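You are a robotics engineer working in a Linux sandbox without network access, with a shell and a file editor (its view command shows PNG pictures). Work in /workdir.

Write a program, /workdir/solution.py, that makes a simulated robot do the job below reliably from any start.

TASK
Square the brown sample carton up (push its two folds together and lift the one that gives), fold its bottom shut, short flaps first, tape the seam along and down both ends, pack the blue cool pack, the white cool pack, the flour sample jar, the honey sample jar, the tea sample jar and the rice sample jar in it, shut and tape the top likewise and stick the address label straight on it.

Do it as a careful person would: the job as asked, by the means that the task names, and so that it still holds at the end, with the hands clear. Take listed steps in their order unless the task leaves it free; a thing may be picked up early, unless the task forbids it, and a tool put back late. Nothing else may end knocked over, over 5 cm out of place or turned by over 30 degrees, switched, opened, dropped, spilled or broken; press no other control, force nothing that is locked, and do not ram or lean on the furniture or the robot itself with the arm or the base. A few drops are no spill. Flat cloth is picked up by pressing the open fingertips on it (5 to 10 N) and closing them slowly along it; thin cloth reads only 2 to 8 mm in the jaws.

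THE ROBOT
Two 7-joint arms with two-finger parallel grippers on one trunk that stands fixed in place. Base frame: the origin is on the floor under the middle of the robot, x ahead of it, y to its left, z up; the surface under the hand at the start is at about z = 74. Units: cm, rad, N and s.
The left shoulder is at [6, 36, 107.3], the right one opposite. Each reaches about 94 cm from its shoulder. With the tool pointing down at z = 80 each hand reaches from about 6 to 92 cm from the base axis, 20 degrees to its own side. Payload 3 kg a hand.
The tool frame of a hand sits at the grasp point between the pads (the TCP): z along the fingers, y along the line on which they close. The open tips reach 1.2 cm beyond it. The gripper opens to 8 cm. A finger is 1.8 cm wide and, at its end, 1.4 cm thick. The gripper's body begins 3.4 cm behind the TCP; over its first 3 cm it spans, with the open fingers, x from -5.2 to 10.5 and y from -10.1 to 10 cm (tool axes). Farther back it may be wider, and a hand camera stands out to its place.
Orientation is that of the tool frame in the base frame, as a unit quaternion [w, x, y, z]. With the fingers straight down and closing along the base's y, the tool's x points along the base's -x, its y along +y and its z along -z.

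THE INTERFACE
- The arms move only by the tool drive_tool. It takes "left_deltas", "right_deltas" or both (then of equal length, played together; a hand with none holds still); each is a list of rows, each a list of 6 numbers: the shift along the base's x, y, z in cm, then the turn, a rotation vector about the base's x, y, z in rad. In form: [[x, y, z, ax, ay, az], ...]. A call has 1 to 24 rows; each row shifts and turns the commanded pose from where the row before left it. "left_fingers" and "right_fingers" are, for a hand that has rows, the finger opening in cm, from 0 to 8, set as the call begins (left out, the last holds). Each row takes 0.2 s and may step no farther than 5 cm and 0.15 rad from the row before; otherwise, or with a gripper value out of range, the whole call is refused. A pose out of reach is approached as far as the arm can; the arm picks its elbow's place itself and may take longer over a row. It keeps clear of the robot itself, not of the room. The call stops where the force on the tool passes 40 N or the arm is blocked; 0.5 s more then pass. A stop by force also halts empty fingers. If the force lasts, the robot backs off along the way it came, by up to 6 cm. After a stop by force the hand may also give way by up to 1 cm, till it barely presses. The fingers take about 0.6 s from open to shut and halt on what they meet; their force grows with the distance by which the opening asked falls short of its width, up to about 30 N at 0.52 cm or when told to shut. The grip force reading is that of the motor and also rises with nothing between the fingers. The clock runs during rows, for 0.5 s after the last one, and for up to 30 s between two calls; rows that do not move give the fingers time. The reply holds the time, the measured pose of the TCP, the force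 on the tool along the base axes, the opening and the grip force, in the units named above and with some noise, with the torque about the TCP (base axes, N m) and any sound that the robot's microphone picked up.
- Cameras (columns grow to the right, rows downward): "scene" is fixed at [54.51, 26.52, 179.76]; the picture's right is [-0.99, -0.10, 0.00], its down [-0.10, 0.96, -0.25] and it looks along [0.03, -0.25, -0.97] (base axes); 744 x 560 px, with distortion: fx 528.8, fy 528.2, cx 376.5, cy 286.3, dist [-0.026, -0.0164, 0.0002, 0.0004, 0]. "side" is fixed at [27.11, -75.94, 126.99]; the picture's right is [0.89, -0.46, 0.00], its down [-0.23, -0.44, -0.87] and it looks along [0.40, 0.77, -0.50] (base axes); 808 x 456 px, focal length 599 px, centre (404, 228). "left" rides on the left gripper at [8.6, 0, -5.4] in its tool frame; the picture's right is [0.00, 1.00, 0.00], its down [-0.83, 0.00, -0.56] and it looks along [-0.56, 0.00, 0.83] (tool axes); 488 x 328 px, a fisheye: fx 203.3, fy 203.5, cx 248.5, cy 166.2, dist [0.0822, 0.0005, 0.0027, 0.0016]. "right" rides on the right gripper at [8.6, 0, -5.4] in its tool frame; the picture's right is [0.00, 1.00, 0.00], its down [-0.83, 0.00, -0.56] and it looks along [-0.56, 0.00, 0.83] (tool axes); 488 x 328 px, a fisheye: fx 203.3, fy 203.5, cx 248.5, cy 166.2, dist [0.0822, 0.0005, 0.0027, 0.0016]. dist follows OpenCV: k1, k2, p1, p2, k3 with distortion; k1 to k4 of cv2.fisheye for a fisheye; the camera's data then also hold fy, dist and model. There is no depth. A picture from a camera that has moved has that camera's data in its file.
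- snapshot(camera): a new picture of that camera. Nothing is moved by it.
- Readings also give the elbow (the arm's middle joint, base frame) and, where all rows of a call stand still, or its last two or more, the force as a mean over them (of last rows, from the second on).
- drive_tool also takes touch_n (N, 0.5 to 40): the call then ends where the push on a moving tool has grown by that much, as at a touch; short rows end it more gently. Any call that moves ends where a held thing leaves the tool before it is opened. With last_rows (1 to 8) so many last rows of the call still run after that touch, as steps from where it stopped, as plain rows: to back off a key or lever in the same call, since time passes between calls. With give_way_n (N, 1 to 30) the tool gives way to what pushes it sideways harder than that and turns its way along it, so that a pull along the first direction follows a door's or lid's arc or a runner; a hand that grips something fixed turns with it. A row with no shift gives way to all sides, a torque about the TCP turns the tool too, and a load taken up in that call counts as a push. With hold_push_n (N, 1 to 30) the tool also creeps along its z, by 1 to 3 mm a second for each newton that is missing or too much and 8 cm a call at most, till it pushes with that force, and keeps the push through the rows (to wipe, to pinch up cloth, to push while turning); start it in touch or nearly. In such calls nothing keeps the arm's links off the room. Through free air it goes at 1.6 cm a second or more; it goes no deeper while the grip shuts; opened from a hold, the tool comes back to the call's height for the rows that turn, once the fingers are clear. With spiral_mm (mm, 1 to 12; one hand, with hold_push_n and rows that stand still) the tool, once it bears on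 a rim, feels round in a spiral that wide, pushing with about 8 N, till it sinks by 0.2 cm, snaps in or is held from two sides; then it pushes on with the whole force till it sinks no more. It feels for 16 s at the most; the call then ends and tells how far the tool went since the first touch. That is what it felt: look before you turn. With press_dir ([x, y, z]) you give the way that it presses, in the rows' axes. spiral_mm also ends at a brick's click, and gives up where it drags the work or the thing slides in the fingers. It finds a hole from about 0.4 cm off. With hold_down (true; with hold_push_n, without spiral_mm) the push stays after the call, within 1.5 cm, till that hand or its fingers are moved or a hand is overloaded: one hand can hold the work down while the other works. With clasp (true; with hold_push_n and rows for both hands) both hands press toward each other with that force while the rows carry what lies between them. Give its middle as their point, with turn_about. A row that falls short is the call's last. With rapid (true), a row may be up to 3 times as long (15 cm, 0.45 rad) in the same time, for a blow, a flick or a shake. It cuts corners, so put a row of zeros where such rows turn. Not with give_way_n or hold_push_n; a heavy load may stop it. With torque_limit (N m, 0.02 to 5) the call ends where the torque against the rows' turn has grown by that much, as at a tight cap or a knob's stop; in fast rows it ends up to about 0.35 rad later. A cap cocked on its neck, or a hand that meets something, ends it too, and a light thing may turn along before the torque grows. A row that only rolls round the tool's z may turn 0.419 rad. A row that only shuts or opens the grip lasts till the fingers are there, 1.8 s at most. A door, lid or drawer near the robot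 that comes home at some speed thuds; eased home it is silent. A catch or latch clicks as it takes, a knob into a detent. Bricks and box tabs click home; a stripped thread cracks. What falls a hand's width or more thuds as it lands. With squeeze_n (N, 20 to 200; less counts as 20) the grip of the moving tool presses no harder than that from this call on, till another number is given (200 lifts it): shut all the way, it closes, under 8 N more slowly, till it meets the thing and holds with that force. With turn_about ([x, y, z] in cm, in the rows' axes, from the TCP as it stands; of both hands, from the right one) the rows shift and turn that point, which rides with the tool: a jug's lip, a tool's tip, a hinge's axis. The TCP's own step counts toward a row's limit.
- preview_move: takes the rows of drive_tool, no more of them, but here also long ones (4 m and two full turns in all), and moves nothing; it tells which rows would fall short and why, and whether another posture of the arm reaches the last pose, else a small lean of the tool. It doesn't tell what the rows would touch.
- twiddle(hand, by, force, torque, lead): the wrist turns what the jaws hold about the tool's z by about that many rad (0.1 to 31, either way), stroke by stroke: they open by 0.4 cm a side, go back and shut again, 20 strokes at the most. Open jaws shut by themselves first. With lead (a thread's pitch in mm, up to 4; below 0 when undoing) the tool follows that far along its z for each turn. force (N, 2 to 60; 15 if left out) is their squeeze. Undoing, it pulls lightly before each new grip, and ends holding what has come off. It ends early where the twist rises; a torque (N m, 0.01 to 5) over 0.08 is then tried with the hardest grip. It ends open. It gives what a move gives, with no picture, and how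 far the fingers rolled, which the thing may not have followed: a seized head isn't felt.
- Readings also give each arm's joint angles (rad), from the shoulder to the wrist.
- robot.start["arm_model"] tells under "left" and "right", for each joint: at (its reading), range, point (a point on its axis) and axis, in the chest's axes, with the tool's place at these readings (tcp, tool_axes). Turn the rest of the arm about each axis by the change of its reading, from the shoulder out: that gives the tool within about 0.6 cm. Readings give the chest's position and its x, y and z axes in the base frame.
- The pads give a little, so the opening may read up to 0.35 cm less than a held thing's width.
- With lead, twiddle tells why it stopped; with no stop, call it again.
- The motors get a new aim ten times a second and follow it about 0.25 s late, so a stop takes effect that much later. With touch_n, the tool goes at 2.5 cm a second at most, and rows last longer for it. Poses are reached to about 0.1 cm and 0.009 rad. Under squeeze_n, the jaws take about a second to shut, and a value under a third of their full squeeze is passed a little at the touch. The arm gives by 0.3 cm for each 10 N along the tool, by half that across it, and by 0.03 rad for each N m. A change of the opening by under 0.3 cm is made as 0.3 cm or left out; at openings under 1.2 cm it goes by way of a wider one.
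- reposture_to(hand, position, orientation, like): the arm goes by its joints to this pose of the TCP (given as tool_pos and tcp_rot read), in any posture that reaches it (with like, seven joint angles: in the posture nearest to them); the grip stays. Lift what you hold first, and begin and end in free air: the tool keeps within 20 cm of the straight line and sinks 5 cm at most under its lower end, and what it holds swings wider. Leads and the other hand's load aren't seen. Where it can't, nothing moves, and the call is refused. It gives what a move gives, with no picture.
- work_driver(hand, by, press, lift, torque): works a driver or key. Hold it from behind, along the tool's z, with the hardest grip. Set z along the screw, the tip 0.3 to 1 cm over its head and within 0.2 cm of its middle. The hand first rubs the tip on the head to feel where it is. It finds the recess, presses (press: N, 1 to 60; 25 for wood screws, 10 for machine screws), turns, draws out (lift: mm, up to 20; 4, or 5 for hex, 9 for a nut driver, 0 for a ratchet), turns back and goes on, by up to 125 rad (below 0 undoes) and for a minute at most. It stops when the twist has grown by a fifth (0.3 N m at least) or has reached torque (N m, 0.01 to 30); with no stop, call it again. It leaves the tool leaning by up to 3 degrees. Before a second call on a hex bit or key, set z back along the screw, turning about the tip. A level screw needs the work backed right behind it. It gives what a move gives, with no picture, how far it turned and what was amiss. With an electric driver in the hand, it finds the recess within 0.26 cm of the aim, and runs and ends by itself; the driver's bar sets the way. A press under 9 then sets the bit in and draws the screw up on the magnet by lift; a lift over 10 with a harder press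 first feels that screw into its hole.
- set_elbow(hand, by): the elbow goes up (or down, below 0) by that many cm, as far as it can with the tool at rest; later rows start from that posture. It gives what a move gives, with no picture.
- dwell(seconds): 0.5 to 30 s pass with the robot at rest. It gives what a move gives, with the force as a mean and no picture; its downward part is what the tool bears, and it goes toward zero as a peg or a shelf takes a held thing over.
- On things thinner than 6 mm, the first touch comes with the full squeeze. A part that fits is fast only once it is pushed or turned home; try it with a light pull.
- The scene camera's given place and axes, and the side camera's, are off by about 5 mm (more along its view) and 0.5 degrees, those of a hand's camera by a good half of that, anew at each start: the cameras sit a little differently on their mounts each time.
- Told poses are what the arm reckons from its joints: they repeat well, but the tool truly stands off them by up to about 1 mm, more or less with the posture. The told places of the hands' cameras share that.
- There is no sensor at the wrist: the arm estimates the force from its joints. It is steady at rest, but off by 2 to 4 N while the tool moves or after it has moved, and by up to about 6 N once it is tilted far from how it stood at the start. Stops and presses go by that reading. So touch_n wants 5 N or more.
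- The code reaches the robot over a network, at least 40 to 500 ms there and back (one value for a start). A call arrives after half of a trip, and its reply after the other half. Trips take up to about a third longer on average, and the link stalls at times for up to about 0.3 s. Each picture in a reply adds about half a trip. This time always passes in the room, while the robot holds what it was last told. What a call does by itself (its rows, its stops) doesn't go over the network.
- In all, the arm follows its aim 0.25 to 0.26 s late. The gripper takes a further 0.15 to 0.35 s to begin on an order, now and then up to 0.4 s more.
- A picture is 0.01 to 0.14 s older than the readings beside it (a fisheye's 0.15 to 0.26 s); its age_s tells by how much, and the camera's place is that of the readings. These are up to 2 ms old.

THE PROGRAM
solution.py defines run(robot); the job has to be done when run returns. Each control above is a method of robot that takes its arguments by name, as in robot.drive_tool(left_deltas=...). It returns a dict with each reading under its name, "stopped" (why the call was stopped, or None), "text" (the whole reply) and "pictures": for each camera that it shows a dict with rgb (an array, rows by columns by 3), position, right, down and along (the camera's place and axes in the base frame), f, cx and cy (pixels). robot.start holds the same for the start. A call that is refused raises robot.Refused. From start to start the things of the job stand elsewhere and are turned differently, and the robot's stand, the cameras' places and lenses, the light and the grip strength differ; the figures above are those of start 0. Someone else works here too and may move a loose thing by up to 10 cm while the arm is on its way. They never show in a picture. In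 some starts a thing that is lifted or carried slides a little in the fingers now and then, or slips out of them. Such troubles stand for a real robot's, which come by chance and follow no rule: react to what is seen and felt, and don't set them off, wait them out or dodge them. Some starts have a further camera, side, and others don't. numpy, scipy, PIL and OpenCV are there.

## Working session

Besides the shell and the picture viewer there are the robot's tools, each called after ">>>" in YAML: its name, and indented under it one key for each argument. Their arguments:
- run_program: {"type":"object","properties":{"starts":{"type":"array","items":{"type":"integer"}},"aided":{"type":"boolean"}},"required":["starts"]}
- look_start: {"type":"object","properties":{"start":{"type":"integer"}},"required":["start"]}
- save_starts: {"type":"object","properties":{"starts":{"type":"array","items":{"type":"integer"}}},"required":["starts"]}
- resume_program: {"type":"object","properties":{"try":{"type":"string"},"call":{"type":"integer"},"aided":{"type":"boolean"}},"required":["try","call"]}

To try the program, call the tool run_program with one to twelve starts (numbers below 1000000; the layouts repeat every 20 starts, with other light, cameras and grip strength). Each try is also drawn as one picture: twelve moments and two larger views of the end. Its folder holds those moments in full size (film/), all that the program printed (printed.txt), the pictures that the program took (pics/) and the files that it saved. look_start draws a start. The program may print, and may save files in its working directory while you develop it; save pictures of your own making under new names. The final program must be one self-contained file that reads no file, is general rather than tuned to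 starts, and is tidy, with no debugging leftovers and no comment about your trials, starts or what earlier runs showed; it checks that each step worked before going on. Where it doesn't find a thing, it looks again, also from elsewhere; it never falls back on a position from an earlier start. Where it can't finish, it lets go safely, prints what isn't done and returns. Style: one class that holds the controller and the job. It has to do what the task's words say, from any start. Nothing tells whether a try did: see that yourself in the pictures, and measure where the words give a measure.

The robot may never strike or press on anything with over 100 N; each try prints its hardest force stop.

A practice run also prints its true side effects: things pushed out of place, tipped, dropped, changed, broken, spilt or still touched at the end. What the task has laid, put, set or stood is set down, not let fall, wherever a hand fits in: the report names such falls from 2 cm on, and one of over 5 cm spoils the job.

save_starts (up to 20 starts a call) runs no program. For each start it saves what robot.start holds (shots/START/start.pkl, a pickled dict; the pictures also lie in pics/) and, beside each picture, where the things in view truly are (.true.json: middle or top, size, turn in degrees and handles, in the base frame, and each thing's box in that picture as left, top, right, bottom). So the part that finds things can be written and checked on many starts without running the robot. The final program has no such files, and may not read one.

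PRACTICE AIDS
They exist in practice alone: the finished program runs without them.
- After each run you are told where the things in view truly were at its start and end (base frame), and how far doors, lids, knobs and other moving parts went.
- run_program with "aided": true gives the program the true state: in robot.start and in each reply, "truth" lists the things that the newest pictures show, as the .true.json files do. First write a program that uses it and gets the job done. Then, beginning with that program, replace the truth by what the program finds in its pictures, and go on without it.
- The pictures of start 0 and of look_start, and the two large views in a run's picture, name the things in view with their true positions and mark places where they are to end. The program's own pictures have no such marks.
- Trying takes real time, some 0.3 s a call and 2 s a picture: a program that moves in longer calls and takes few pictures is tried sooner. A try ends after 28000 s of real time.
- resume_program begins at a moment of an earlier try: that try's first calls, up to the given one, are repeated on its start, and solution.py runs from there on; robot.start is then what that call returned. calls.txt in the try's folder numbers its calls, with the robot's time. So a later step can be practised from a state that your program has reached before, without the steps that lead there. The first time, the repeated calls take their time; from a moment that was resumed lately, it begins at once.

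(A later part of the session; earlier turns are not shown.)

```bash
cd /workdir/dev; cat src/40_pack.py src/50_label.py src/60_job.py
```

```text
    # ------------------------------------------------------------------ packing

    def carton_body(self, margin):
        return placed(block(LONG + margin, SHORT + margin, TABLE, 93), vec(*self.middle[:2], self.yaw))

    def obstacles(self, but, margin=1.2):
        """The corners of the wall, of all that stands on the table and of the carton with a margin round it."""
        bodies = [block(120, 5, TABLE, 200) + (self.wall + 4.5) * Y]
        bodies += [placed(BODIES[name], place) for name, place in self.places.items() if name != but]
        return bodies if self.middle is None else bodies + [self.carton_body(margin)]

    @staticmethod
    def room(points, bodies):
        """How far points stay, sideways, from the bodies that reach up to them."""
        least = 20.
        for body in bodies:
            outline = cv2.convexHull(body[:, :2].astype(np.float32))
            for x, y, _ in points[points[:, 2] < body[:, 2].max() + .5]:
                least = min(least, -cv2.pointPolygonTest(outline, (x, y), True))
        return least

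    @staticmethod
    def underside(p, axes, width):
        """Points on the fingers, on the underside of the hand and round the wrist."""
        fingers = [(x, side * (width / 2 + out), z) for x in (-1, 1) for side in (-1, 1)
                   for out, z in ((0, 1.2), (1.4, 1.2), (1.9, -1), (2.6, -2.5))]
        return np.vstack([fingers, PALM, WRIST]) @ axes.T + p

    @staticmethod
    def spins(x, y):
        """The headings of the camera that the left wrist allows over a place."""
        return bearing(vec(x - 6, y - 36)) + np.arange(-10, 286, 5.)

    def best_grasp(self, name, place, spin, pitch):
        """The grasp with the most room round the hand: its merit, its place, the camera's heading and the opening."""
        x, y, long_way = place
        ways, bodies, tilt, options = self.spins(x, y), self.obstacles(but=name), self.fallen.get(name), []
        if 'pack' in name or tilt == 90:
            ways = [way for way in long_way + np.arange(-720, 721, 180) if ways[0] <= way <= ways[-1]]
        for way in ways:
            p = vec(x, y, 76.4 if tilt else 77.8) if 'jar' in name else vec(x, y, 77.8 if tilt else 76.1) + .9 * heading(way)
            awkward = .3 * (1 - cos(way - long_way)) if tilt == 90 and 'jar' in name else abs(way - spin) / 900
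            for width in (7.4, 6.4):
                room = self.room(self.underside(p, leaning(heading(way), pitch, heading(way)), width), bodies)
                options.append((min(room, 1.6) + .3 * (width - 7.4) - awkward, p, way, width))
        return max(options, key=lambda option: option[0])

    def best_drag(self, name, spin, pitch):
        """The shift of a pack, and the camera's heading for it, that makes the most room for a grasp."""
        place, bodies, options = self.places[name], self.obstacles(but=name), []
        outline = placed(vec(*[(x, y, TABLE) for x in np.linspace(-4.25, 4.25, 5) for y in (-2.5, 0, 2.5)]), place)
        hands = {way: self.underside(vec(*place[:2], 77.6), frame(-Z, heading(way)), 1.5)
                 for way in self.spins(*place[:2])[::3]}
        for shift in (length * heading(angle) for length in (2, 4, 6, 8) for angle in range(0, 360, 20)):
            x, y, _ = place + shift
            if self.edge + 4 < x < 80:
                free = {way: min(self.room(hand + part * shift, bodies) for part in (0, .5, 1))
                        for way, hand in hands.items()}
                way = max(free, key=free.get)
                room = min(free[way], *(self.room(outline + part * shift, bodies) + 1 for part in (.5, 1)),
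                           self.best_grasp(name, place + shift, spin, pitch)[0])
                options.append((room - np.linalg.norm(shift) / 40, shift, way))
        return max(options, key=lambda option: option[0])

    def drag(self, hand, top, shift, width):
        """Slides a flat thing along the table under the fingertips."""
        self.go(hand, (top + 8 * Z, None), (top + 2 * Z, None), (None, None), width=width)
        rest = self.force(hand)
        self.go(hand, (top + 1.4 * Z, None), (None, None), step=.5)
        if not self.press(hand, -Z, 10, 1, stiffness=130, rest=rest):
            raise Trouble('there is nothing to slide under the fingers')
        self.shift(hand, shift, step=.8)
        self.shift(hand, 8 * Z, step=2)

    def pick(self, name, spin, pitch):
        """Takes a jar or a pack with the left hand."""
        drags, missed = 0, False
        for _ in range(8):
            _, planned, first, width = self.best_grasp(name, self.places[name], spin, pitch)
            self.carry('left', planned, first, pitch)
            self.go('left', (vec(*planned[:2], 95), None), (None, None), (None, None), width=8)
            chart = self.look('left')
            for other, *_ in PACKING:
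                if other != name and other in self.places:
                    self.spot(other, chart, near=not missed)
            if not self.spot(name, chart):
                self.fallen.setdefault(name, 0)
                self.find(name, 'left', 108)
                continue
            room, p, way, width = self.best_grasp(name, self.places[name], spin, pitch)
            self.note('grasp', room, p, way, width)
            if room < .7 and 'pack' in name and drags < 2 and not self.fallen.get(name):
                drags += 1
                _, shift, way = self.best_drag(name, spin, pitch)
                self.carry('left', self.places[name] * (1, 1, 0), way)
                self.drag('left', vec(*self.places[name][:2], 76.4), shift, 1.5)
                self.places[name] = self.places[name] + shift
            elif np.linalg.norm(p - planned) < 4:
                if abs(way - first) > 20:
                    self.carry('left', p, way, pitch)
                axes = leaning(heading(way), pitch, heading(way))
                self.go('left', (vec(*p[:2], 95), axes), (p + 5.5 * Z, None), width=width)
                landed = self.go('left', (p, None), step=.5, touch_n=10)
                thickness = 4.4 if 'jar' in name else 2.35 if self.fallen.get(name) else 4.95
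                if not landed and abs(self.grip('left', 0) - thickness) < .35:
                    self.held['left'] = name, p, axes
                    self.shift('left', 3 * Z, step=1.5)
                    return
                self.grip('left', width)
                self.fallen.setdefault(name, 0)
                missed = True
        raise Trouble(f'the {name} was not grasped')

    def tip(self, name):
        """Sets the held jar on its rim where there is room, so that it tips on by a right angle as it is let go."""
        def pose(x, y, way):
            return vec(x, y, 77.1), leaning(-heading(way), 58, heading(way))

        def merit(place):
            p, axes = pose(*place)
            points = np.vstack([self.underside(p, axes, 7.4), placed(drum(4, TABLE, TABLE)[::6], place)])
            return min(self.room(points, bodies), 3) - np.linalg.norm(p - self.aim['left'][0]) / 40

        bodies = self.obstacles(but=name)
        place = max((vec(6, 36, way + turn) + reach * heading(way) for reach in range(42, 57, 2) for way in range(-48, 1, 4)
                     for turn in (90, 120, 150, 180) if 6 + reach * cos(way) > self.edge + 7), key=merit)
        p, axes = pose(*place)
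        self.carry('left', p * (1, 1, 0), place[2])
        self.go('left', (p + 18 * Z, axes), (p + 2.5 * Z, axes), step=3)
        self.go('left', (p - .6 * Z, axes), step=.3, touch_n=8)
        self.grip('left', 7.4)
        del self.held['left']
        self.places[name] = place
        self.go('left', (p - 3 * axes[:, 2] + 2 * Z, None), (p + 18 * Z, None), (p + 29 * Z, frame(-Z, heading(place[2]))))
        self.find(name, 'left', 104)

    def look_inside(self):
        """Looks into the open carton. Tells whether a thing lies in it that did not at the last such find."""
        picture = self.view('left', *self.at(0, -4.6, 108))
        along, across = (grid[..., None] for grid in np.meshgrid(np.arange(-12, 12.1, .25), np.arange(-8.5, 8.6, .25)))
        rgb = cv2.GaussianBlur(self.colours(picture, self.at(0, 0, 77.5) + along * self.along + across * self.across), (0, 0), 1)
        floor = np.log(rgb / np.median(rgb, axis=(0, 1)))
        area = np.inf
        if self.floor is not None:
            change = floor - self.floor
            change = np.linalg.norm(change - .6 * change.mean(axis=2, keepdims=True), axis=2)
            area = ndimage.binary_opening(change > .22, np.ones((6, 6))).sum() / 16
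        self.note('inside', round(area, 1))
        if area > 7:
            self.floor = floor
        return area > 7

    def retrieve(self, name):
        """Finds a thing that has slipped and slides the carton away from it. Tells whether it lies outside the carton."""
        def gap():
            return self.room(vec((*self.places[name][:2], TABLE)), [self.carton_body(0)])

        def make_way():
            if gap() < 12 and self.places[name][1] > LANE:
                self.swivel(self.work_place - 16 * Y, WORK)
                self.retire('right')

        if self.look_inside():
            return False
        make_way()
        self.find(name, 'left', 108)
        make_way()
        return True

    def inside(self, lane, along, z, entering=False):
        """The pose of the left hand in a lane of the carton.

        The hand only just fits in. It leans away from the robot, which keeps the wrist off the flaps.
        """
        camera, lateral = heading(self.yaw - 90 * lane), (3.7 if lane > 0 else -2.4) - .7 * lane * entering
        lean = rot(self.across, np.interp(along, [1.8, 2.5], [0, -10]))
        return self.at(along, lateral, z), lean @ leaning(camera, 6 * lane, camera)

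    def stow(self, name, lane, spot, rim):
        """Sets a thing down at a spot in a lane of the carton, and shoves it on till its rim stands as given."""
        spin, pitch = WORK - 90 * lane, 6 * lane
        if name in self.fallen and not self.retrieve(name):
            del self.places[name]
            self.swivel(self.work_place, WORK)
            self.retire('right')
            return
        self.pick(name, spin, min(pitch, 0))
        for _ in range(4):
            if 'jar' in name and self.fallen.get(name):
                self.tip(name)
                self.pick(name, spin, min(pitch, 0))
        width, beside = self.width('left'), vec(self.work_place[0], LANE + LONG + 14, LOW)
        low = 78.75 if 'jar' in name or self.fallen.get(name) else 77.3
        self.go('left', self.rise('left', LOW), (beside, None))
        self.carry('left', beside, spin, pitch, LOW)
        self.swivel(self.work_place, WORK)
        self.retire('right')
        self.go('left', self.rise('left', 100), self.inside(lane, 0, 100, True))
        self.go('left', self.inside(lane, 0, 86, True), self.inside(lane, 0, 84), (None, None), step=2)
        stacked = self.go('left', self.inside(lane, spot, low + 2), self.inside(lane, spot, low + .5), step=.5, touch_n=10)
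        if not stacked:
            self.go('left', self.inside(lane, spot, low), step=.5)
        self.grip('left', width + 1.1)
        del self.held['left']
        self.places[name], self.fallen[name] = vec(*self.middle[:2], 0), 0
        self.go('left', self.inside(lane, spot, 84 if stacked else 81.5), step=2)
        if rim and not stacked:
            self.shove(lane, rim, min(low, 78.1))
        self.go('left', self.inside(lane, 0, 84), self.inside(lane, 0, 86, True), self.inside(lane, 0, 100, True), step=3)
        if not self.look_inside():
            raise Trouble(f'the {name} is not seen in the carton')
        del self.places[name]

    def shove(self, lane, rim, z):
        """Pushes a thing toward an end of the carton: with the shut fingers, then by opening them."""
        behind, opening = -1.75 if rim > 0 else 2.5, float(np.clip(2 * (abs(rim) - 2.6), 0, 8))
        self.go('left', self.inside(lane, 0, 81.5), self.inside(lane, behind, 81.5), (None, None), width=0, step=1)
        blocked = self.go('left', self.inside(lane, behind, z), self.inside(lane, rim - np.sign(rim) * (opening / 2 + 1.4), z),
                          step=.5, touch_n=12)
        self.note('shove', blocked)
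        if opening and not blocked:
            self.grip('left', opening)
            self.go('left', self.inside(lane, 0, z), (None, None), width=opening - 1.5)
        self.go('left', (self.aim['left'][0] + 3 * Z, None), self.inside(lane, 0, 82), step=2)

    def ready_to_pack(self):
        self.swivel(self.work_place, WORK)
        self.check_carton()
        self.look_inside()
    # ------------------------------------------------------------------ labelling

    def take_label(self):
        """Pinches the label's free end, lifting it meanwhile, and peels it off the feeder.

        The hand's camera is on the side that keeps the elbow off the wall.
        """
        self.retire(*HANDS)
        x, y, _ = self.find('label', 'left', 102)
        seen = [self.places['label'] for spin in (180, 0)
                if self.spot('label', self.chart(self.view('left', x - 3 * cos(spin), y, 102, spin)), near=True)]
        x, y, yaw = np.mean(seen or [self.places['label']], axis=0)
        self.note('spot', 'label', 1, vec(x, y, yaw), None)
        way, side = heading(yaw), 1 if yaw > bearing(vec(x - 6, y - 36)) else -1
        axes = leaning(-way, 52, heading(yaw + 90 * side))
        fingers = axes[:, 2]
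        p = vec(x, y, 81.5) - 3.25 * way - 1.2 * fingers
        self.carry('left', p, 180 - 90 * side)
        self.swing('left', p - 5 * fingers + 12 * Z, axes, like=[0, .5, .4 * side, 2.3, -2.3 * side, .7, side])
        self.go('left', (p - 5 * fingers, axes), (p - 3 * fingers, axes), width=4)
        self.go('left', (p, axes), step=1)
        self.go('left', (p + 1.4 * Z, axes), *[(None, None)] * 4, step=.7, width=0)
        self.held['left'] = 'label', p, axes
        self.shift('left', 2 * Z - way, step=.4)
        self.shift('left', 15 * Z - 5 * way, step=1)

    def lay_label(self):
        """Sets the label's far end on the carton, where the right hand presses it on; then the left draws off it."""
        def holding(along, height):
            return self.at(along, 4, self.level + height) - 1.2 * axes[:, 2], axes

        def pressing(height):
            return self.at(3.9, 4, self.level + 1.2 + height), leaning(self.along, 8, self.along)

        if 'left' not in self.held:
            self.take_label()
        _, _, taken = self.held['left']
        side = np.sign(taken[1, 0])
        axes = leaning(-self.along, 45, side * self.across)
        self.swing('left', *holding(-.1, 16), like=[-.6, .4, 0, 2, -1.2, .8, -1.4 + 1.57 * side])
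        self.go('left', holding(-.1, 9), step=3)
        self.go('left', holding(-.6, 7.5), holding(-2.2, 6), holding(-3.1, 4.5), holding(-3.6, 3.2), holding(-3.8, 2.6),
                step=.4)
        self.carry('right', pressing(0)[0] + 8 * self.along, self.yaw + 360)
        self.go('right', (pressing(6)[0] + 3 * self.along, pressing(6)[1]), pressing(2), (None, None), width=0, step=2)
        rest = self.force('right')
        self.go('right', pressing(.3), (None, None), step=.4)
        if not self.press('right', -Z, 10, 1.5, rest=rest):
            raise Trouble('the carton is not under the right hand')
        self.grip('left', 1.5)
        del self.held['left']
        self.go('left', holding(-6.8, 4), step=.3)
        self.go('left', holding(-8, 12))
        self.go('right', pressing(2), step=.5)
        self.see_label()

    def see_label(self):
        """Notes the place and heading of the label on the carton."""
        guesses = [vec(*self.at(along, across, 0)[:2], self.yaw) for along in (-3, 0, 3) for across in (0, 2, 4)]
        fits = []
        for chart in map(self.chart, self.check_carton()):
            like = (1 - np.maximum(self.likeness(chart, 'brown'), self.likeness(chart, 'orange'))) * chart['seen']
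            fits.append(self.fit(chart, [(like, block(5.7, 3.8, self.level, self.level))], guesses))
        score, (x, y, yaw) = (np.mean(values, axis=0) for values in zip(*fits))
        self.note('label', round(score, 2), vec((vec(x, y, 0) - self.middle) @ self.along, (vec(x, y, 0) - self.middle) @ self.across, yaw - self.yaw))
        if score < .35:
            raise Trouble('the label is not seen on the carton')
        self.label = vec(x, y, yaw)

    def rub_label(self):
        """Presses the label on with the fingertips, spot by spot; a stroke would drag the carton along."""
        axes = frame(-Z, -heading(self.label[2]))

        def dab(along, height):
            return placed(vec(along, 0, self.level + 1.2 + height), self.label), axes

        self.go('left', dab(0, 8), dab(0, 1), (None, None), width=1)
        rest = self.force('left')
        self.go('left', dab(0, .1), (None, None), step=.5)
        if not self.press('left', -Z, 12, 1.2, rest=rest):
            raise Trouble('the label is not under the fingers')
        depth = self.aim['left'][0][2] - dab(0, 0)[0][2]
        heights = 1, 1, *np.linspace(.3, depth, 7), depth, depth, .3, 1
        for width in (1, 4.4):
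            self.go('left', dab(0, 1), (None, None), width=width)
            self.go('left', *[dab(along, height) for along in (2.2, 4.4, 0, -2.2, -4.4) for height in heights])
        self.see_label()
        if abs(self.label[2] - self.yaw) > 6:
            raise Stuck('the label is askew')

    # ------------------------------------------------------------------ the job

    def attempt(self, step, *args):
        """Does a step. After a mishap the hands let go, the carton is looked at and the step is begun anew."""
        mishaps = []
        for _ in range(4):
            try:
                if mishaps:
                    self.let_go()
                    if self.shape:
                        self.check_carton()
                return step(*args)
            except Trouble as trouble:
                print('Mishap:', trouble)
                mishaps.append(trouble)
        raise Stuck(mishaps[-1])

    def steps(self):
        """The steps of the job in their order, each with its name."""
        return [
            ('find the things', self.survey),
            ('make room', lambda: self.lay_gun(self.gun_park)),
            ('square the carton up', self.square_up),
            ('stand it on its top', self.stand_up),
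            ('check that it stands square', self.check_carton),
            ('fold the bottom shut', self.shut_bottom),
            ('tape the bottom', lambda: self.tape(self.gun_park)),
            ('turn the carton upright', self.turn_upright),
            ('set it ready for packing', self.ready_to_pack),
            *[('pack the ' + spot[0], lambda spot=spot: self.stow(*spot)) for spot in PACKING],
            ('fold the top shut', self.shut_top),
            ('tape the top', lambda: self.tape(self.gun_home)),
            ('lay the label on', self.lay_label),
            ('press the label on straight', self.rub_label),
        ]

    def give_up(self):
        """Lets go, and puts the tape gun back if there is room for it."""
        with suppress(Stuck):
            self.attempt(self.let_go)
            if self.gun_home is not None and np.linalg.norm((self.places['tape gun'] - self.gun_home)[:2]) > 2:
                if self.room(placed(GUN, self.gun_home), self.obstacles(but='tape gun')) > 1:
                    self.attempt(self.lay_gun, self.gun_home)
                    self.attempt(self.retire, 'right')

    def run(self):
        steps = self.steps()
        try:
            while steps:
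                self.attempt(steps[0][1])
                del steps[0]
            print('The carton is packed, taped and labelled.')
        except Stuck as reason:
            self.give_up()
            print(f'Given up, since {reason}. Not done:', '; '.join(name for name, _ in steps))
```

```bash
cd /workdir/dev; cat src/80_dev.py src/89_run.py; cat sm; cat lf; cat sub.py; cat zf.py
```

```text
import re, pickle, base64, time, json
np.set_printoptions(precision=2, suppress=True, linewidth=200)
_LOG = open('log.txt', 'w')
def print(*a, **k):
    _LOG.write(' '.join(str(x) for x in a) + '\n'); _LOG.flush()
ROWS = CFG.get('rows', 24)
class Dev(Packer):
    n = 0; stops = 0; stage = ''; shots = 0
    def __init__(self, robot):
        if CFG.get('state'): robot.start.setdefault('arm_model', None)
        super().__init__(robot)
    def note(self, *a):
        if a[0] == 'spot' and a[3] is not None:
            t = self.seen.get(a[1].replace('flat', 'brown sample').replace('tape', 'red tape').replace('label', 'address label'))
            if t:
                c, w = vec(*t['centre'][:2], 0), t['yaw']
                tp = {'flat carton': c + 8.5 * heading(w) + (w + 90) * Z, 'tape gun': placed(vec(3.52, 1.02, w), [*c[:2], w]), 'label': c - .75 * heading(w + 90) + (w + 90) * Z}.get(a[1], c + (w + 90) * Z)
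                e = a[3] - tp; e[2] = 0 if 'jar' in a[1] else (e[2] + 90) % 180 - 90
                a = (*a[:3], a[3].round(1), a[4], 'err', e.round(1), 'BAD' if a[2] > THINGS[a[1]][0] and (np.linalg.norm(e[:2]) > 1 or abs(e[2]) > 5) else '')
        if a[0] == 'carton':
            t = self.T('inside')
            if t: a = (*a, 'true', vec(*(vec(*t['top']) - self.middle)[:2], (t['yaw'] - self.yaw + 90) % 180 - 90).round(1))
        if a[0] == 'strip':
            self.strip = getattr(self, 'strip', []) + [a[3]]
            if len(self.strip) < 12: return
            a = ('strip', np.array(self.strip)); self.strip = []
        print('   note', *a)
    seen = {}; was = {}
    def T(self, name, reply=None):
        for t in (reply or self.now).get('truth') or []:
            if t['name'].endswith(name): return t
    def brief(self):
        o = []
        for t in self.now.get('truth') or []:
            n = t['name'].replace('brown sample carton', '').strip()
            if 'moves' in t:
                k = ''.join(w[0] if w != 'back' else 'k' for w in n.split()[:2])
                if abs(t['now']) > 1.5 and k not in ('kw', 'rw') and not (self.level == TOP_UP and k[1] in 'bw'): o.append(k + f"={t['now']:.0f}")
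            elif 'gun' in n and 2 < self.width('right') < 3.2 and self.now['right_gripper_force'] > 8:
                p, axes = self.pose('right'); o.append(f"G{((vec(*t['centre']) - p) @ axes).round(1).tolist()}t{t['tilt']}")
            elif n == '': o.append(f"C{t['centre']}y{t['yaw']:.0f}t{t['tilt']}")
        return ' '.join(sorted(o))
    def call(self, name, **args):
        if self.n - self.base > CFG.get('budget', 900) or self.stops > 7: raise SystemExit('budget')
        q0 = np.array(self.now['left_joint angles']); self.n += 1; r = super().call(name, **args)
        for t in r.get('truth') or []: self.seen[t['name']] = t
        if name != 'snapshot':
            hands = [self.pose(h)[0] for h in HANDS if .02 < self.width(h) < 5.2 and r[h + '_gripper_force'] > 8]
            for t in r.get('truth') or []:
                if 'centre' in t and 'moves' not in t and not re.search('wall|flap|inside', t['name']) and ('carton' not in t['name'] or self.stage in ('survey', 'park')):
                    c = vec(*t['centre']); o = self.was.get(t['name'])
                    held = any(np.linalg.norm(h - c) < 14 for h in hands)
                    if o is not None and not held and (np.linalg.norm(c - o[0]) > .45 or abs(t.get('tilt', 0) - o[1]) > 10):
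                        print('   MOVED', t['name'], o[0], '->', c, 'yaw', t['yaw'], 'tilt', t.get('tilt'))
                    if o is None or not held: self.was[t['name']] = (c, t.get('tilt', 0))
        self.stops += 'passed its limit' in str(r.get('stopped')) or 'blocked' in str(r.get('stopped'))
        if name == 'snapshot':
            self.shots += 1
            pickle.dump({'pic': r['pictures'][args['camera']], 'read': {k: v for k, v in self.now.items() if k != 'pictures'}, 'truth': r.get('truth'), 'box': (self.middle, self.yaw, self.level), 'shape': self.shape, 'places': dict(self.places), 'table': (self.edge, self.wall)},
                        open(f"{self.n:03d}_{self.stage}_{args['camera']}.pkl", 'wb'))
            return r
        out = f"[{self.n}] {r['t']:.0f}s {self.stage}"
        for h in HANDS:
            if h + '_deltas' in args or name != 'drive_tool':
                q = np.array(r[h + '_joint angles']); rg = np.array(self.robot.start['arm_model'][h]['range']) if 'arm_model' in self.robot.start else None
                mg = np.minimum(q - LO, HI - q)
                out += f" {h[0].upper()}{self.pose(h)[0].round(1).tolist()} F{self.force(h).round(0).astype(int).tolist()} w{self.width(h):.1f}"
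                if r[h + '_gripper_force'] > 8: out += f"g{r[h + '_gripper_force']:.0f}"
                if h == 'left':
                    gap = min(self.wall - self.arm(h, q + k * (q0 - q))[2] for k in (np.linspace(0, .9, 10) if name == 'reposture_to' else [0]))
                    if gap < 2.5: out += f" elb{gap:.1f}"
                if mg.min() < .2: out += f" !q{mg.argmin() + 1}:{q[mg.argmin()]:.2f}"
        out += ' ' + self.brief()
        for line in r['text'].split('\n'):
            if line and not line.startswith(('t:', 'left_', 'right_', 'chest', 'left joints allow', 'right joints allow', 'stops so far')): out += ' | ' + line[:170]
        print(out.replace(', ', ',').replace('heard: ', '~'))
        return r
    def snap(self, camera):
        try: return self.call('snapshot', camera=camera)
        except Trouble: return self.call('snapshot', camera='scene')
    def true_box(self):
        t = self.T('inside')
        if t and self.middle is not None:
            d = vec(*t['top']) - self.at(0, 0, 0); print('   box off', np.round([d @ self.along, d @ self.across, (t['yaw'] - self.yaw + 90) % 180 - 90], 1), self.middle[:2])
    def run(self):
        self.base = 0; first = None
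        if CFG.get('state'):
            st = pickle.loads(base64.b64decode(CFG['state'])); self.__dict__.update(st); self.base = self.n; first = st['stage']
        try:
            for name, (_, step) in zip('survey park square stand standc bottom tape flip place blue white flour honey tea rice top tape2 label rub'.split(), self.steps()):
                if first and name != first: continue
                first = None; self.stage = name
                st = {k: v for k, v in self.__dict__.items() if k not in ('robot', 'now', 'base')}
                pickle.dump(st, open(f'state_{name}.pkl', 'wb'))
                print(f'== {name} at call {self.n}', 'qL', np.round(self.now['left_joint angles'], 1), 'qR', np.round(self.now['right_joint angles'], 1))
                self.attempt(step)
                self.true_box()
                if name == CFG.get('until'): break
        except Stuck as e:
            print('TROUBLE', e); self.stage = 'giveup'; self.stops = 0; self.give_up()
        except Exception:
            import traceback; print(traceback.format_exc())
        self.stage = 'end'; self.snap('side')
LO = np.array([-2.86, -1.73, -2.86, .1, -2.86, -.58, -3.65]); HI = np.array([2.86, 1.73, 2.86, 3.04, 2.86, 3.12, 2.08])
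def run(robot):
    Dev(robot).run()
#!/usr/bin/env python3
"""summary of the last N runs: ./sm N [regex]"""
import sys,glob,re
ds=sorted(glob.glob('/workdir/runs/*/'))[-int(sys.argv[1]):]; pat=sys.argv[2] if len(sys.argv)>2 else r'stopped|leant|of reach|thud|crack|BAD|TROUBLE|Error|MOVED|Mishap|note (check)|elb|!q[^4]'
for d in ds:
    L=open(d+'log.txt').read().split('\n'); st=[l.split()[1] for l in L if l.startswith('==')]
    off=[max(abs(float(x)) for x in re.findall(r'-?[\d.]+',l.split(']')[0])[:2]) for l in L if 'box off' in l][1:]
    print('##',d.split('/')[-2],'last',st[-1] if st else None,'maxoff',max(off,default=0))
    stage=''
    for i,l in enumerate(L):
        if l.startswith('=='): stage=l.split()[1]
        f=[int(x) for m in re.findall(r' F\[([-\d,]+)\]',l) for x in m.split(',')]
        if l.startswith('   MOVED') and (stage in ('top','label') or stage in ('blue','white','flour','honey','tea','rice') and re.search(r'-> \[ *\d+\.\d* +-(1|2|3)\d.*tilt \d$',l)): continue
        if stage=='survey' and 'elb2' in l: continue
        if stage=='flip': l=re.sub(r'!q5:2.[67]','',l)
        if 'note gauge' in l and max(abs(float(x)) for x in re.findall(r'-?[\d.]+(?:e-?\d+)?',l.split(']')[0]))>1.5: print('  ',stage,l[:60])
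        if 'MOVED red' in l and stage in ('park','tape2'): continue
        if re.search(pat,l) or (f and max(map(abs,f))>30):
            l=re.sub(r' (fb|kb|lb|rb)=\d+| lw=\d+| C\[.*?t\d+|; the commanded.*|sample |cool ','',l); l=re.sub(r'(\.\d\d)\d+',r'\1',l)
            print('  ',(stage+' ' if l.startswith(' ') else '')+re.sub(' +',' ',l)[:170])
#!/bin/bash
# ./lf RUN STAGE [width]: the log of one stage
d=$(ls -d /workdir/runs/$1* | tail -1); sed -n "/^== $2 /,/^== /p" $d/log.txt | sed -E 's/ (fb|kb|lb|rb|lw)=90//g; s/^\[([0-9]+)\] [0-9]+s [a-z0-9]+/\1/; s/(\.[0-9]{2})[0-9]+/\1/g; s/; the commanded.*//' | cut -c1-${3:-150}
def sub(f,a,b):
    f='/workdir/dev/src/'+f; s=open(f).read(); assert s.count(a)==1,(f,a,s.count(a)); open(f,'w').write(s.replace(a,b))
def fun(f,name,new):
    """replace a whole method"""
    import re
    f='/workdir/dev/src/'+f; s=open(f).read()
    m=re.search(r'(    @\w+\n)?    def '+name+r'\(.*?(?=\n    (def |@|# ---)|\Z)',s,re.S); assert m,name
    new=new.strip('\n'); open(f,'w').write(s[:m.start()]+(new+'\n' if new else '')+s[m.end()+(0 if new else 1):])
import sys,cv2,glob,numpy as np,pickle
# zf.py RUN scale crop names...  (film frames or pkl snapshots)
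d=sorted(glob.glob('/workdir/runs/'+sys.argv[1]+'*'))[-1]; sc=float(sys.argv[2]); crop=None if sys.argv[3]=='-' else list(map(int,sys.argv[3].split(','))); cols=int(sys.argv[4])
ims=[]
for n in sys.argv[5:]:
    for f in sorted(glob.glob(f'{d}/{n}*.pkl') or glob.glob(f'{d}/film/{n}_*')):
        im=pickle.load(open(f,'rb'))['pic']['rgb'][...,::-1] if f.endswith('pkl') else cv2.imread(f)
        if crop: im=im[crop[1]:crop[3],crop[0]:crop[2]]
        im=cv2.resize(np.ascontiguousarray(im),None,fx=sc,fy=sc,interpolation=cv2.INTER_AREA if sc<1 else cv2.INTER_CUBIC)
        cv2.putText(im,f.split('/')[-1][:-4],(3,14),0,.5,(0,255,255),1); ims.append(im)
h=max(i.shape[0] for i in ims); w=max(i.shape[1] for i in ims)
W=np.zeros((h*((len(ims)+cols-1)//cols),w*cols,3),np.uint8)
for k,i in enumerate(ims): W[k//cols*h:k//cols*h+i.shape[0],k%cols*w:k%cols*w+i.shape[1]]=i
cv2.imwrite('/workdir/v/a.png',W); print(len(ims),W.shape)
```

```bash
cd /workdir/dev; cp -r src src_ctx10; ./b notruth budget=300 from=061_start114:label; nproc; free -g | head -2
```

```text
resume 061_start114 call 527
2
               total        used        free      shared  buff/cache   available
Mem:               3           0           3           0           0           3
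```

>>> resume_program:
  try: "061_start114"
  call: 527
  aided: true

```text
start 114: the program ran to its end; ended at 1131 s after 100 calls; force stops 0; side effects: out label is still touched; picture: runs/062_start114/film.png
truly, at the start (base frame, cm): brown sample carton middle [57.4, -4.8, 74.2], turned -75.0 degrees; blue cool pack middle [37.0, 25.8, 75.2], turned 110.0 degrees; brown sample carton inside top [53.1, -5.9, 82.8], turned -75.0 degrees; white cool pack middle [58.1, 35.1, 75.2], turned 52.0 degrees; flour sample jar middle [35.1, 7.3, 76.0], turned -38.0 degrees; honey sample jar middle [51.8, 24.7, 76.0], turned 35.0 degrees; tea sample jar middle [45.0, 16.7, 76.0], turned -22.0 degrees; rice sample jar middle [42.4, 39.9, 76.0], turned -35.0 degrees; address label middle [67.6, 21.3, 81.5], turned -121.0 degrees; brown sample carton left bottom flap middle [47.8, -3.7, 74.9], turned to 0.0 degrees (shut 90.0, open 0.0); brown sample carton front bottom flap middle [48.3, -7.2, 74.2], turned to 0.0 degrees (shut 90.0, open 0.0); brown sample carton left wall middle [56.5, -1.4, 74.9], turned to 2.0 degrees (shut 90.0, open 0.0); brown sample carton back bottom flap middle [52.7, -23.6, 75.2], turned to 0.0 degrees (shut 90.0, open 0.0); brown sample carton left top flap middle [65.2, 0.9, 74.9], turned to 0.0 degrees (shut 90.0, open 0.0); brown sample carton front top flap middle [66.5, -2.4, 74.2], turned to 0.0 degrees (shut 90.0, open 0.0); brown sample carton back wall middle [61.8, -21.2, 75.2], turned to 178.0 degrees (shut 90.0, open 0.0)
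truly, at the end (base frame, cm): brown sample carton middle [51.0, -12.9, 79.2], turned 21.0 degrees; address label middle [47.8, -19.2, 110.5], turned -70.0 degrees; brown sample carton left top flap middle [46.8, -23.7, 83.9], turned to 89.8 degrees (shut 90.0, open 0.0); brown sample carton front top flap middle [52.5, -17.0, 84.3], turned to 90.1 degrees (shut 90.0, open 0.0); brown sample carton back top flap middle [55.8, -25.1, 84.3], turned to 89.9 degrees (shut 90.0, open 0.0); brown sample carton right top flap middle [61.5, -18.3, 83.9], turned to 89.8 degrees (shut 90.0, open 0.0); brown sample carton left wall middle [42.7, -25.3, 79.2], turned to 89.2 degrees (shut 90.0, open 0.0); brown sample carton back wall middle [57.3, -29.1, 79.2], turned to 90.8 degrees (shut 90.0, open 0.0); brown sample carton right wall middle [65.6, -16.7, 79.2], turned to 89.2 degrees (shut 90.0, open 0.0)
truly, parts that move: brown sample carton left bottom flap turns from 90 (shut) to 0 (open) degrees: 0 at the start, 0 to 145.2 on the way, 89.7 at the end; brown sample carton front bottom flap turns from 90 (shut) to 0 (open) degrees: 0 at the start, 0 to 90.3 on the way, 90 at the end; brown sample carton left wall turns from 90 (shut) to 0 (open) degrees: 2 at the start, 2 to 134.7 on the way, 89.2 at the end; brown sample carton back bottom flap turns from 90 (shut) to 0 (open) degrees: 0 at the start, -0.1 to 90.3 on the way, 90 at the end; brown sample carton left top flap turns from 90 (shut) to 0 (open) degrees: 0 at the start, -1.5 to 116.7 on the way, 89.8 at the end; brown sample carton front top flap turns from 90 (shut) to 0 (open) degrees: 0 at the start, -0.9 to 90.3 on the way, 90.1 at the end; brown sample carton back wall turns from 90 (shut) to 0 (open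) degrees: 178 at the start, 45.3 to 178 on the way, 90.8 at the end; brown sample carton right bottom flap turns from 90 (shut) to 0 (open) degrees: -0 at the start, -0 to 146.6 on the way, 89.7 at the end
```

```bash
cd /workdir/dev; ./lf 062 label 190 | head -70
```

```text
== label at call 527 qL [ 0.2 -0.4 -0.   2.4  0.   1.1  0.2] qR [-0.3 -0.4  0.   2.4  0.   1.1 -0.3]
528 L[62.5,21.7,106.0] F[1,1,0] w8.0 R[48.0,-48.0,110.0] F[-2,-1,-1] w8.0 C[54.1,-11.8,79.2]y21t90 ft=90 kt=90 lt=90
529 L[62.6,21.7,102.0] F[-1,1,0] w8.0 C[54.1,-11.8,79.2]y21t90 kt=90 lt=90
   note spot label 0.68 [ 66.6  21.7 -31.3] None err [-0.4  0.  -0.3] 
531 L[62.6,21.7,106.0] F[0,1,0] w8.0 C[54.1,-11.8,79.2]y21t90 ft=90 kt=90 lt=90
532 L[69.6,21.7,106.0] F[-2,0,1] w8.0 R[48.0,-48.0,110.0] F[-2,-1,-1] w8.0 C[54.1,-11.8,79.2]y21t90 kt=90 lt=90
533 L[69.6,21.7,102.0] F[-1,2,1] w8.0 C[54.1,-11.8,79.2]y21t90 kt=90 lt=90
   note spot label 0.67 [ 66.7  21.8 -31.4] None err [-0.3  0.1 -0.4] 
535 L[69.6,21.8,105.9] F[1,1,0] w8.0 C[54.1,-11.8,79.2]y21t90 kt=90 lt=90
536 L[63.6,21.7,106.0] F[0,2,0] w8.0 R[48.0,-48.0,110.0] F[-1,-1,-2] w8.0 C[54.1,-11.8,79.2]y21t90 ft=90 kt=90 lt=90
537 L[63.5,21.8,102.0] F[0,2,1] w8.0 C[54.1,-11.8,79.2]y21t90 kt=90 lt=90
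   note spot label 0.63 [ 67.   21.9 -30.4] None err [0.  0.2 0.6] 
   note spot label 1 [ 66.8  21.8 -30.9] None err [-0.1  0.2  0.1] 
539 L[63.6,21.8,106.0] F[0,2,-1] w8.0 C[54.1,-11.8,79.2]y21t90 ft=90 kt=90 lt=90
540 L[63.2,24.0,106.0] F[-1,1,0] w8.0 R[48.0,-48.0,110.0] F[-1,-1,-1] w8.0 C[54.1,-11.8,79.2]y21t90 ft=90 kt=90 lt=90
541 L[59.9,26.0,97.4] F[3,2,4] w8.0 R[48.0,-48.0,110.0] F[0,-2,-1] w8.0 C[54.1,-11.8,79.2]y21t90 ft=90 kt=90 lt=90
542 L[61.2,25.2,84.0] F[1,1,4] w4.0 C[54.1,-11.8,79.2]y21t90 kt=90 lt=90
543 L[63.2,24.0,82.2] F[2,2,4] w4.0 C[54.1,-11.8,79.2]y21t90 kt=90 lt=90
   MOVED address label [67.6 21.3 81.5] -> [67.9 21.1 82.7] yaw -121.0 tilt 0
544 L[63.3,24.0,83.8] F[4,3,7] w0.0g41 C[54.1,-11.8,79.2]y21t90 kt=90 lt=90
   MOVED address label [67.9 21.1 82.7] -> [66.8 21.7 83.5] yaw -121.0 tilt 20
545 L[62.4,24.5,85.5] F[3,1,4] w0.0g42 C[54.1,-11.8,79.2]y21t90 kt=90 lt=90
   MOVED address label [66.8 21.7 83.5] -> [61.4 25.  96.5] yaw -121.0 tilt 49
546 L[58.0,27.2,100.6] F[2,2,4] w0.0g40 C[54.1,-11.8,79.2]y21t90 ft=90 kt=90 lt=90
Mishap: it found no way there; nothing moved
548 L[58.1,27.2,100.6] F[2,2,4] w0.0g41 R[48.0,-48.0,110.0] F[-1,-1,-1] w8.0 C[54.1,-11.8,79.2]y21t90 ft=90 kt=90 lt=90
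549 R[48.0,-48.0,110.0] F[-1,-1,-1] w8.0 C[54.1,-11.8,79.2]y21t90 ft=90 kt=90 lt=90
550 R[48.0,-48.0,113.0] F[-2,-1,-1] w8.0 C[54.1,-11.8,79.2]y21t90 ft=90 kt=90 lt=90
551 R[48.0,-48.0,113.0] F[-2,-1,-1] w8.0 C[54.1,-11.8,79.2]y21t90 ft=90 kt=90 lt=90
   MOVED address label [61.4 25.  96.5] -> [59.4 26.1 98.3] yaw -121.0 tilt 50
552 L[56.0,28.3,102.4] F[3,2,4] w0.0g41 C[54.1,-11.8,79.2]y21t90 ft=90 kt=90 lt=90
   MOVED address label [59.4 26.1 98.3] -> [ 59.2  26.3 101.8] yaw -121.0 tilt 54
553 L[56.0,28.3,106.1] F[2,2,2] w0.0g41 C[54.1,-11.8,79.2]y21t90 ft=90 kt=90 lt=90
   MOVED address label [ 59.2  26.3 101.8] -> [ 59.6  26.  106.1] yaw -121.0 tilt 44
554 L[56.0,28.3,110.0] F[2,2,3] w0.0g41 R[48.0,-48.0,112.9] F[-2,0,-1] w8.0 C[54.1,-11.8,79.2]y21t90 ft=90 kt=90 lt=90
   MOVED address label [ 59.6  26.  106.1] -> [ 47.8  28.  104.2] yaw -180.0 tilt 89
555 L[48.0,28.0,110.0] F[-1,0,0] w0.0g41 R[48.0,-48.0,113.0] F[-2,-1,-1] w8.0 C[54.1,-11.8,79.2]y21t90 ft=90 kt=90 lt=90
556 L[48.0,28.0,110.0] F[0,1,0] w0.0g41 R[48.1,-48.0,110.0] F[-2,0,0] w8.0 C[54.1,-11.8,79.2]y21t90 ft=90 kt=90 lt=90
557 L[48.0,28.0,110.0] F[0,2,0] w0.0g41 R[41.0,-25.8,108.6] F[0,-1,-1] w8.0 C[54.1,-11.8,79.2]y21t90 ft=90 kt=90 lt=90 rt=90
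558 R[41.0,-25.8,108.6] F[0,-1,-1] w8.0 C[54.1,-11.8,79.2]y21t90 ft=90 kt=90 lt=90 rt=90
560 L[48.0,28.0,110.0] F[-1,1,0] w0.0g41 R[73.0,-14.1,108.6] F[-2,-2,0] w8.0 C[54.1,-11.8,79.2]y21t90 ft=90 kt=90 lt=90 rt=90
561 R[73.0,-14.2,108.6] F[-2,-1,0] w8.0 C[54.1,-11.8,79.2]y21t90 ft=90 kt=90 lt=90 rt=90
   note carton 0.59 [ 0.36 -0.    1.11] true [0.2 0.  1. ]
563 R[72.9,-14.3,110.0] F[0,-2,-2] w8.0 C[54.1,-11.8,79.2]y21t90 ft=90 kt=90 lt=90 rt=90
564 L[48.0,28.0,110.0] F[0,1,2] w0.0g41 R[48.0,-48.0,110.0] F[0,-1,0] w8.0 C[54.1,-11.8,79.2]y21t90 ft=90 kt=90 lt=90
   MOVED address label [ 47.8  28.  104.2] -> [ 58.1 -15.5  96.9] yaw -71.0 tilt 55
565 L[54.7,-16.6,101.5] F[2,0,1] w0.0g41 R[48.0,-48.0,110.0] F[-1,-1,0] w8.0 C[54.1,-11.8,79.2]y21t90 ft=90 kt=90 lt=90 rt=90
   MOVED address label [ 58.1 -15.5  96.9] -> [ 58.2 -15.5  89.9] yaw -70.0 tilt 55
566 L[54.8,-16.5,94.4] F[3,-1,1] w0.0g41 C[54.1,-11.8,79.2]y21t90 ft=90 kt=90 lt=90 rt=90
   MOVED address label [ 58.2 -15.5  89.9] -> [ 56.3 -16.1  86.2] yaw -70.0 tilt 10
567 L[51.4,-17.8,88.1] F[4,0,3] w0.0g40 C[54.1,-11.8,79.2]y21t90 ft=90 kt=90 lt=90 rt=90
568 L[51.4,-17.8,88.1] F[2,0,2] w0.0g41 R[66.9,-12.2,106.0] F[-1,-2,-1] w8.0 C[54.1,-11.8,79.2]y21t90 ft=90 kt=90 lt=90 rt=90
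569 R[59.3,-14.9,87.8] F[0,-1,-1] w0.0g31 C[54.1,-11.8,79.2]y21t90 ft=90 kt=90 lt=90 rt=90
570 R[59.3,-14.9,86.1] F[0,-1,-2] w0.0g32 C[54.1,-11.8,79.2]y21t90 ft=90 kt=90 lt=90 rt=90
571 R[59.3,-14.9,85.9] F[-1,-1,-1] w0.0g32 C[54.1,-11.8,79.2]y21t90 ft=90 kt=90 lt=90 rt=90
572 R[59.3,-14.9,85.9] F[-2,-2,2] w0.0g31 C[54.1,-11.8,79.2]y21t90 ft=90 kt=90 lt=90 rt=90
573 R[59.3,-14.9,85.8] F[-4,-2,5] w0.0g32 C[54.1,-11.8,79.2]y21t90 ft=90 kt=90 lt=90 rt=90
574 R[59.3,-14.9,85.8] F[-4,-2,5] w0.0g31 C[54.1,-11.8,79.2]y21t90 ft=90 kt=90 lt=90 rt=90
575 R[59.4,-14.9,85.8] F[-4,-2,5] w0.0g31 C[54.1,-11.8,79.2]y21t90 ft=90 kt=90 lt=90 rt=90
576 R[59.4,-14.9,85.8] F[-3,-2,5] w0.0g32 C[54.1,-11.8,79.2]y21t90 ft=90 kt=90 lt=90 rt=90
577 R[59.4,-14.9,85.8] F[-3,-2,5] w0.0g32 C[54.1,-11.8,79.2]y21t90 ft=90 kt=90 lt=90 rt=90
578 R[59.4,-14.8,85.8] F[-3,-2,5] w0.0g32 C[54.1,-11.8,79.2]y21t90 ft=90 kt=90 lt=90 rt=90
579 R[59.4,-14.8,85.8] F[-3,-2,5] w0.0g32 C[54.1,-11.8,79.2]y21t90 ft=90 kt=90 lt=90 rt=90
580 R[59.4,-14.8,85.8] F[-2,-2,4] w0.0g32 C[54.1,-11.8,79.2]y21t90 ft=90 kt=90 lt=90 rt=90
581 R[59.4,-14.8,85.8] F[-2,-2,5] w0.0g32 C[54.1,-11.8,79.2]y21t90 ft=90 kt=90 lt=90 rt=90
582 R[59.4,-14.8,85.8] F[-2,-2,4] w0.0g32 C[54.1,-11.8,79.2]y21t90 ft=90 kt=90 lt=90 rt=90
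583 R[59.4,-14.8,85.8] F[-2,-2,4] w0.0g32 C[54.1,-11.8,79.2]y21t90 ft=90 kt=90 lt=90 rt=90
Mishap: the carton is not under the right hand
584 L[51.4,-17.8,88.1] F[4,-1,1] w0.0g41 R[59.4,-14.8,85.8] F[-2,-2,4] w0.0g32 C[54.1,-11.8,79.2]y21t90 ft=90 kt=90 lt=90 rt=90
585 R[59.4,-14.8,85.8] F[-1,-1,-1] w2.5 C[54.1,-11.8,79.2]y21t90 ft=90 kt=90 lt=90 rt=90
```

View /workdir/runs/062_start114/film.png

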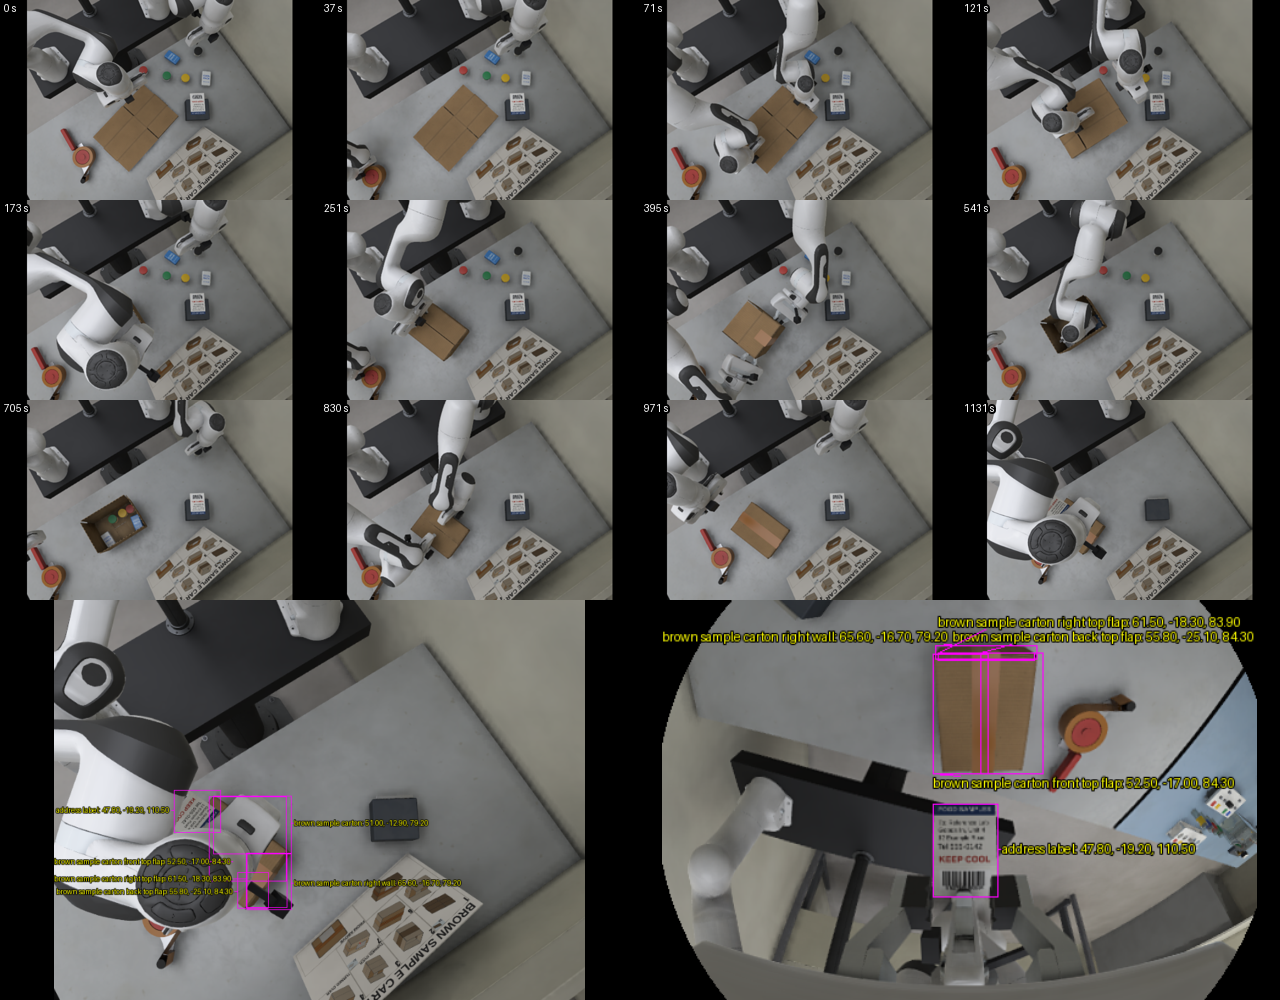

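```bash
cd /workdir/dev; ./lf 062 label 230 | sed -E 's/ C\[.*t90//; s/ (ft|kt|lt|rt)=90//g' | sed -n '70,140p'; grep -n -A3 '^57[0-9]' ../runs/062_start114/calls.txt | head -30
```

```text
585 R[59.4,-14.8,85.8] F[-1,-1,-1] w2.5
586 R[59.7,-14.7,88.5] F[-2,-1,-1] w2.5
587 R[59.6,-14.7,105.7] F[-1,-1,0] w2.5
   MOVED blue cool pack [ 66.9 -20.4  75.9] -> [ 63.8 -21.5  75.9] yaw 12.0 tilt 0
   MOVED white cool pack [ 50.1 -26.7  75.9] -> [ 46.9 -27.8  75.9] yaw 25.0 tilt 0
   MOVED flour sample jar [ 64.8 -12.6  76.8] -> [ 61.6 -13.7  76.8] yaw -113.0 tilt 0
   MOVED honey sample jar [ 60.2 -14.1  76.8] -> [ 57.1 -15.2  76.8] yaw -39.0 tilt 0
   MOVED tea sample jar [ 54.4 -16.1  76.4] -> [ 51.2 -17.2  76.4] yaw -84.0 tilt 0
   MOVED rice sample jar [ 58.2 -22.3  76.4] -> [ 55.  -23.4  76.4] yaw -105.0 tilt 0
   MOVED address label [ 56.3 -16.1  86.2] -> [ 54.  -17.   87.3] yaw -70.0 tilt 29
588 L[49.3,-18.5,90.1] F[3,-1,1] w0.0g40
   MOVED address label [ 54.  -17.   87.3] -> [ 52.8 -17.3 101.5] yaw -70.0 tilt 53
589 L[49.4,-18.4,106.0] F[1,-1,0] w0.0g40
   MOVED address label [ 52.8 -17.3 101.5] -> [ 52.5 -17.5 105.3] yaw -70.0 tilt 58
590 L[49.3,-18.4,110.0] F[2,0,1] w0.0g42 R[59.7,-14.7,109.8] F[-1,0,0] w2.5
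Mishap: it found no way there; nothing moved
592 L[49.3,-18.5,110.0] F[1,-1,1] w0.0g41 R[59.7,-14.7,109.7] F[0,-1,0] w2.5
593 R[59.7,-14.7,109.7] F[0,-1,0] w2.5
594 R[60.0,-14.5,112.6] F[-2,0,0] w2.5
595 R[60.0,-14.6,112.7] F[-2,0,0] w2.5
   MOVED address label [ 52.7 -17.4 105.4] -> [ 50.6 -18.1 107.4] yaw -70.0 tilt 56
596 L[47.3,-19.2,112.1] F[2,0,0] w0.0g41
597 L[47.3,-19.2,112.1] F[1,0,0] w0.0g41
Mishap: it found no way there; nothing moved
TROUBLE it found no way there; nothing moved
599 L[47.3,-19.2,112.1] F[1,0,0] w0.0g41 R[60.0,-14.6,112.7] F[-3,0,0] w2.5
600 R[60.0,-14.6,112.7] F[-3,0,0] w2.5
601 R[60.4,-14.4,115.7] F[-1,-1,-1] w2.5
602 R[60.4,-14.4,115.6] F[-1,-1,-1] w2.5
   MOVED address label [ 50.7 -18.1 107.5] -> [ 48.8 -18.9 109.5] yaw -70.0 tilt 56
603 L[45.4,-19.9,114.2] F[1,1,2] w0.0g41
604 L[45.4,-19.9,114.2] F[1,1,2] w0.0g41
Mishap: it found no way there; nothing moved
606 L[45.4,-19.9,114.2] F[1,1,2] w0.0g41 R[60.4,-14.4,115.6] F[-1,-1,-1] w2.5
607 R[60.4,-14.4,115.6] F[-1,-1,-1] w2.5
608 R[60.8,-14.3,118.6] F[-1,-1,-2] w2.5
609 R[60.8,-14.2,118.7] F[-1,-1,-2] w2.5
   MOVED address label [ 48.8 -18.9 109.5] -> [ 47.9 -19.1 110.3] yaw -70.0 tilt 55
610 L[44.5,-20.2,115.0] F[2,-1,2] w0.0g41 | left hand out of reach,approached as far as the arm can: row 1 (row 1: the arm would meet the other arm; short by 0.4 cm and 0.0 rad)
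611 L[44.5,-20.2,115.0] F[2,-1,2] w0.0g41
Mishap: it found no way there; nothing moved
613 L[44.5,-20.2,115.0] F[2,-1,2] w0.0g41 R[60.8,-14.2,118.7] F[-1,-1,-1] w2.5
614 R[60.8,-14.2,118.7] F[-1,-1,-1] w2.5
615 R[61.2,-14.1,121.6] F[-1,0,-2] w2.5
616 R[61.2,-14.1,121.6] F[-1,0,-2] w2.5
617 L[44.5,-20.2,115.0] F[2,0,2] w0.0g41 | left hand out of reach,approached as far as the arm can: row 1 (row 1: the arm would meet the other arm; short by 1.5 cm and 0.0 rad)
618 L[44.5,-20.2,115.0] F[2,0,2] w0.0g41
Mishap: it found no way there; nothing moved
620 L[44.5,-20.2,115.0] F[2,0,2] w0.0g41 R[61.2,-14.1,121.6] F[-1,-1,-2] w2.5
621 R[61.2,-14.1,121.6] F[-1,-1,-2] w2.5
622 R[61.6,-13.9,124.6] F[0,-1,-1] w2.5
623 R[61.6,-13.9,124.6] F[0,-1,-2] w2.5
624 L[44.4,-20.3,115.2] F[2,0,-1] w0.0g41 | left hand out of reach,approached as far as the arm can: row 1 (row 1: the arm would meet the other arm; short by 1.2 cm and 0.0 rad)
625 L[44.4,-20.3,115.2] F[2,0,-1] w0.0g41
Mishap: it found no way there; nothing moved
570:570 1068.8 s drive_tool
571:571 1069.8 s drive_tool
572:572 1070.7 s drive_tool
573:573 1071.7 s drive_tool
574:574 1072.6 s drive_tool
575:575 1073.5 s drive_tool
576:576 1074.5 s drive_tool
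577:577 1075.5 s drive_tool
578:578 1076.4 s drive_tool
579:579 1077.3 s drive_tool
580-580 1078.3 s drive_tool
581-581 1079.2 s drive_tool
582-582 1080.2 s drive_tool
```

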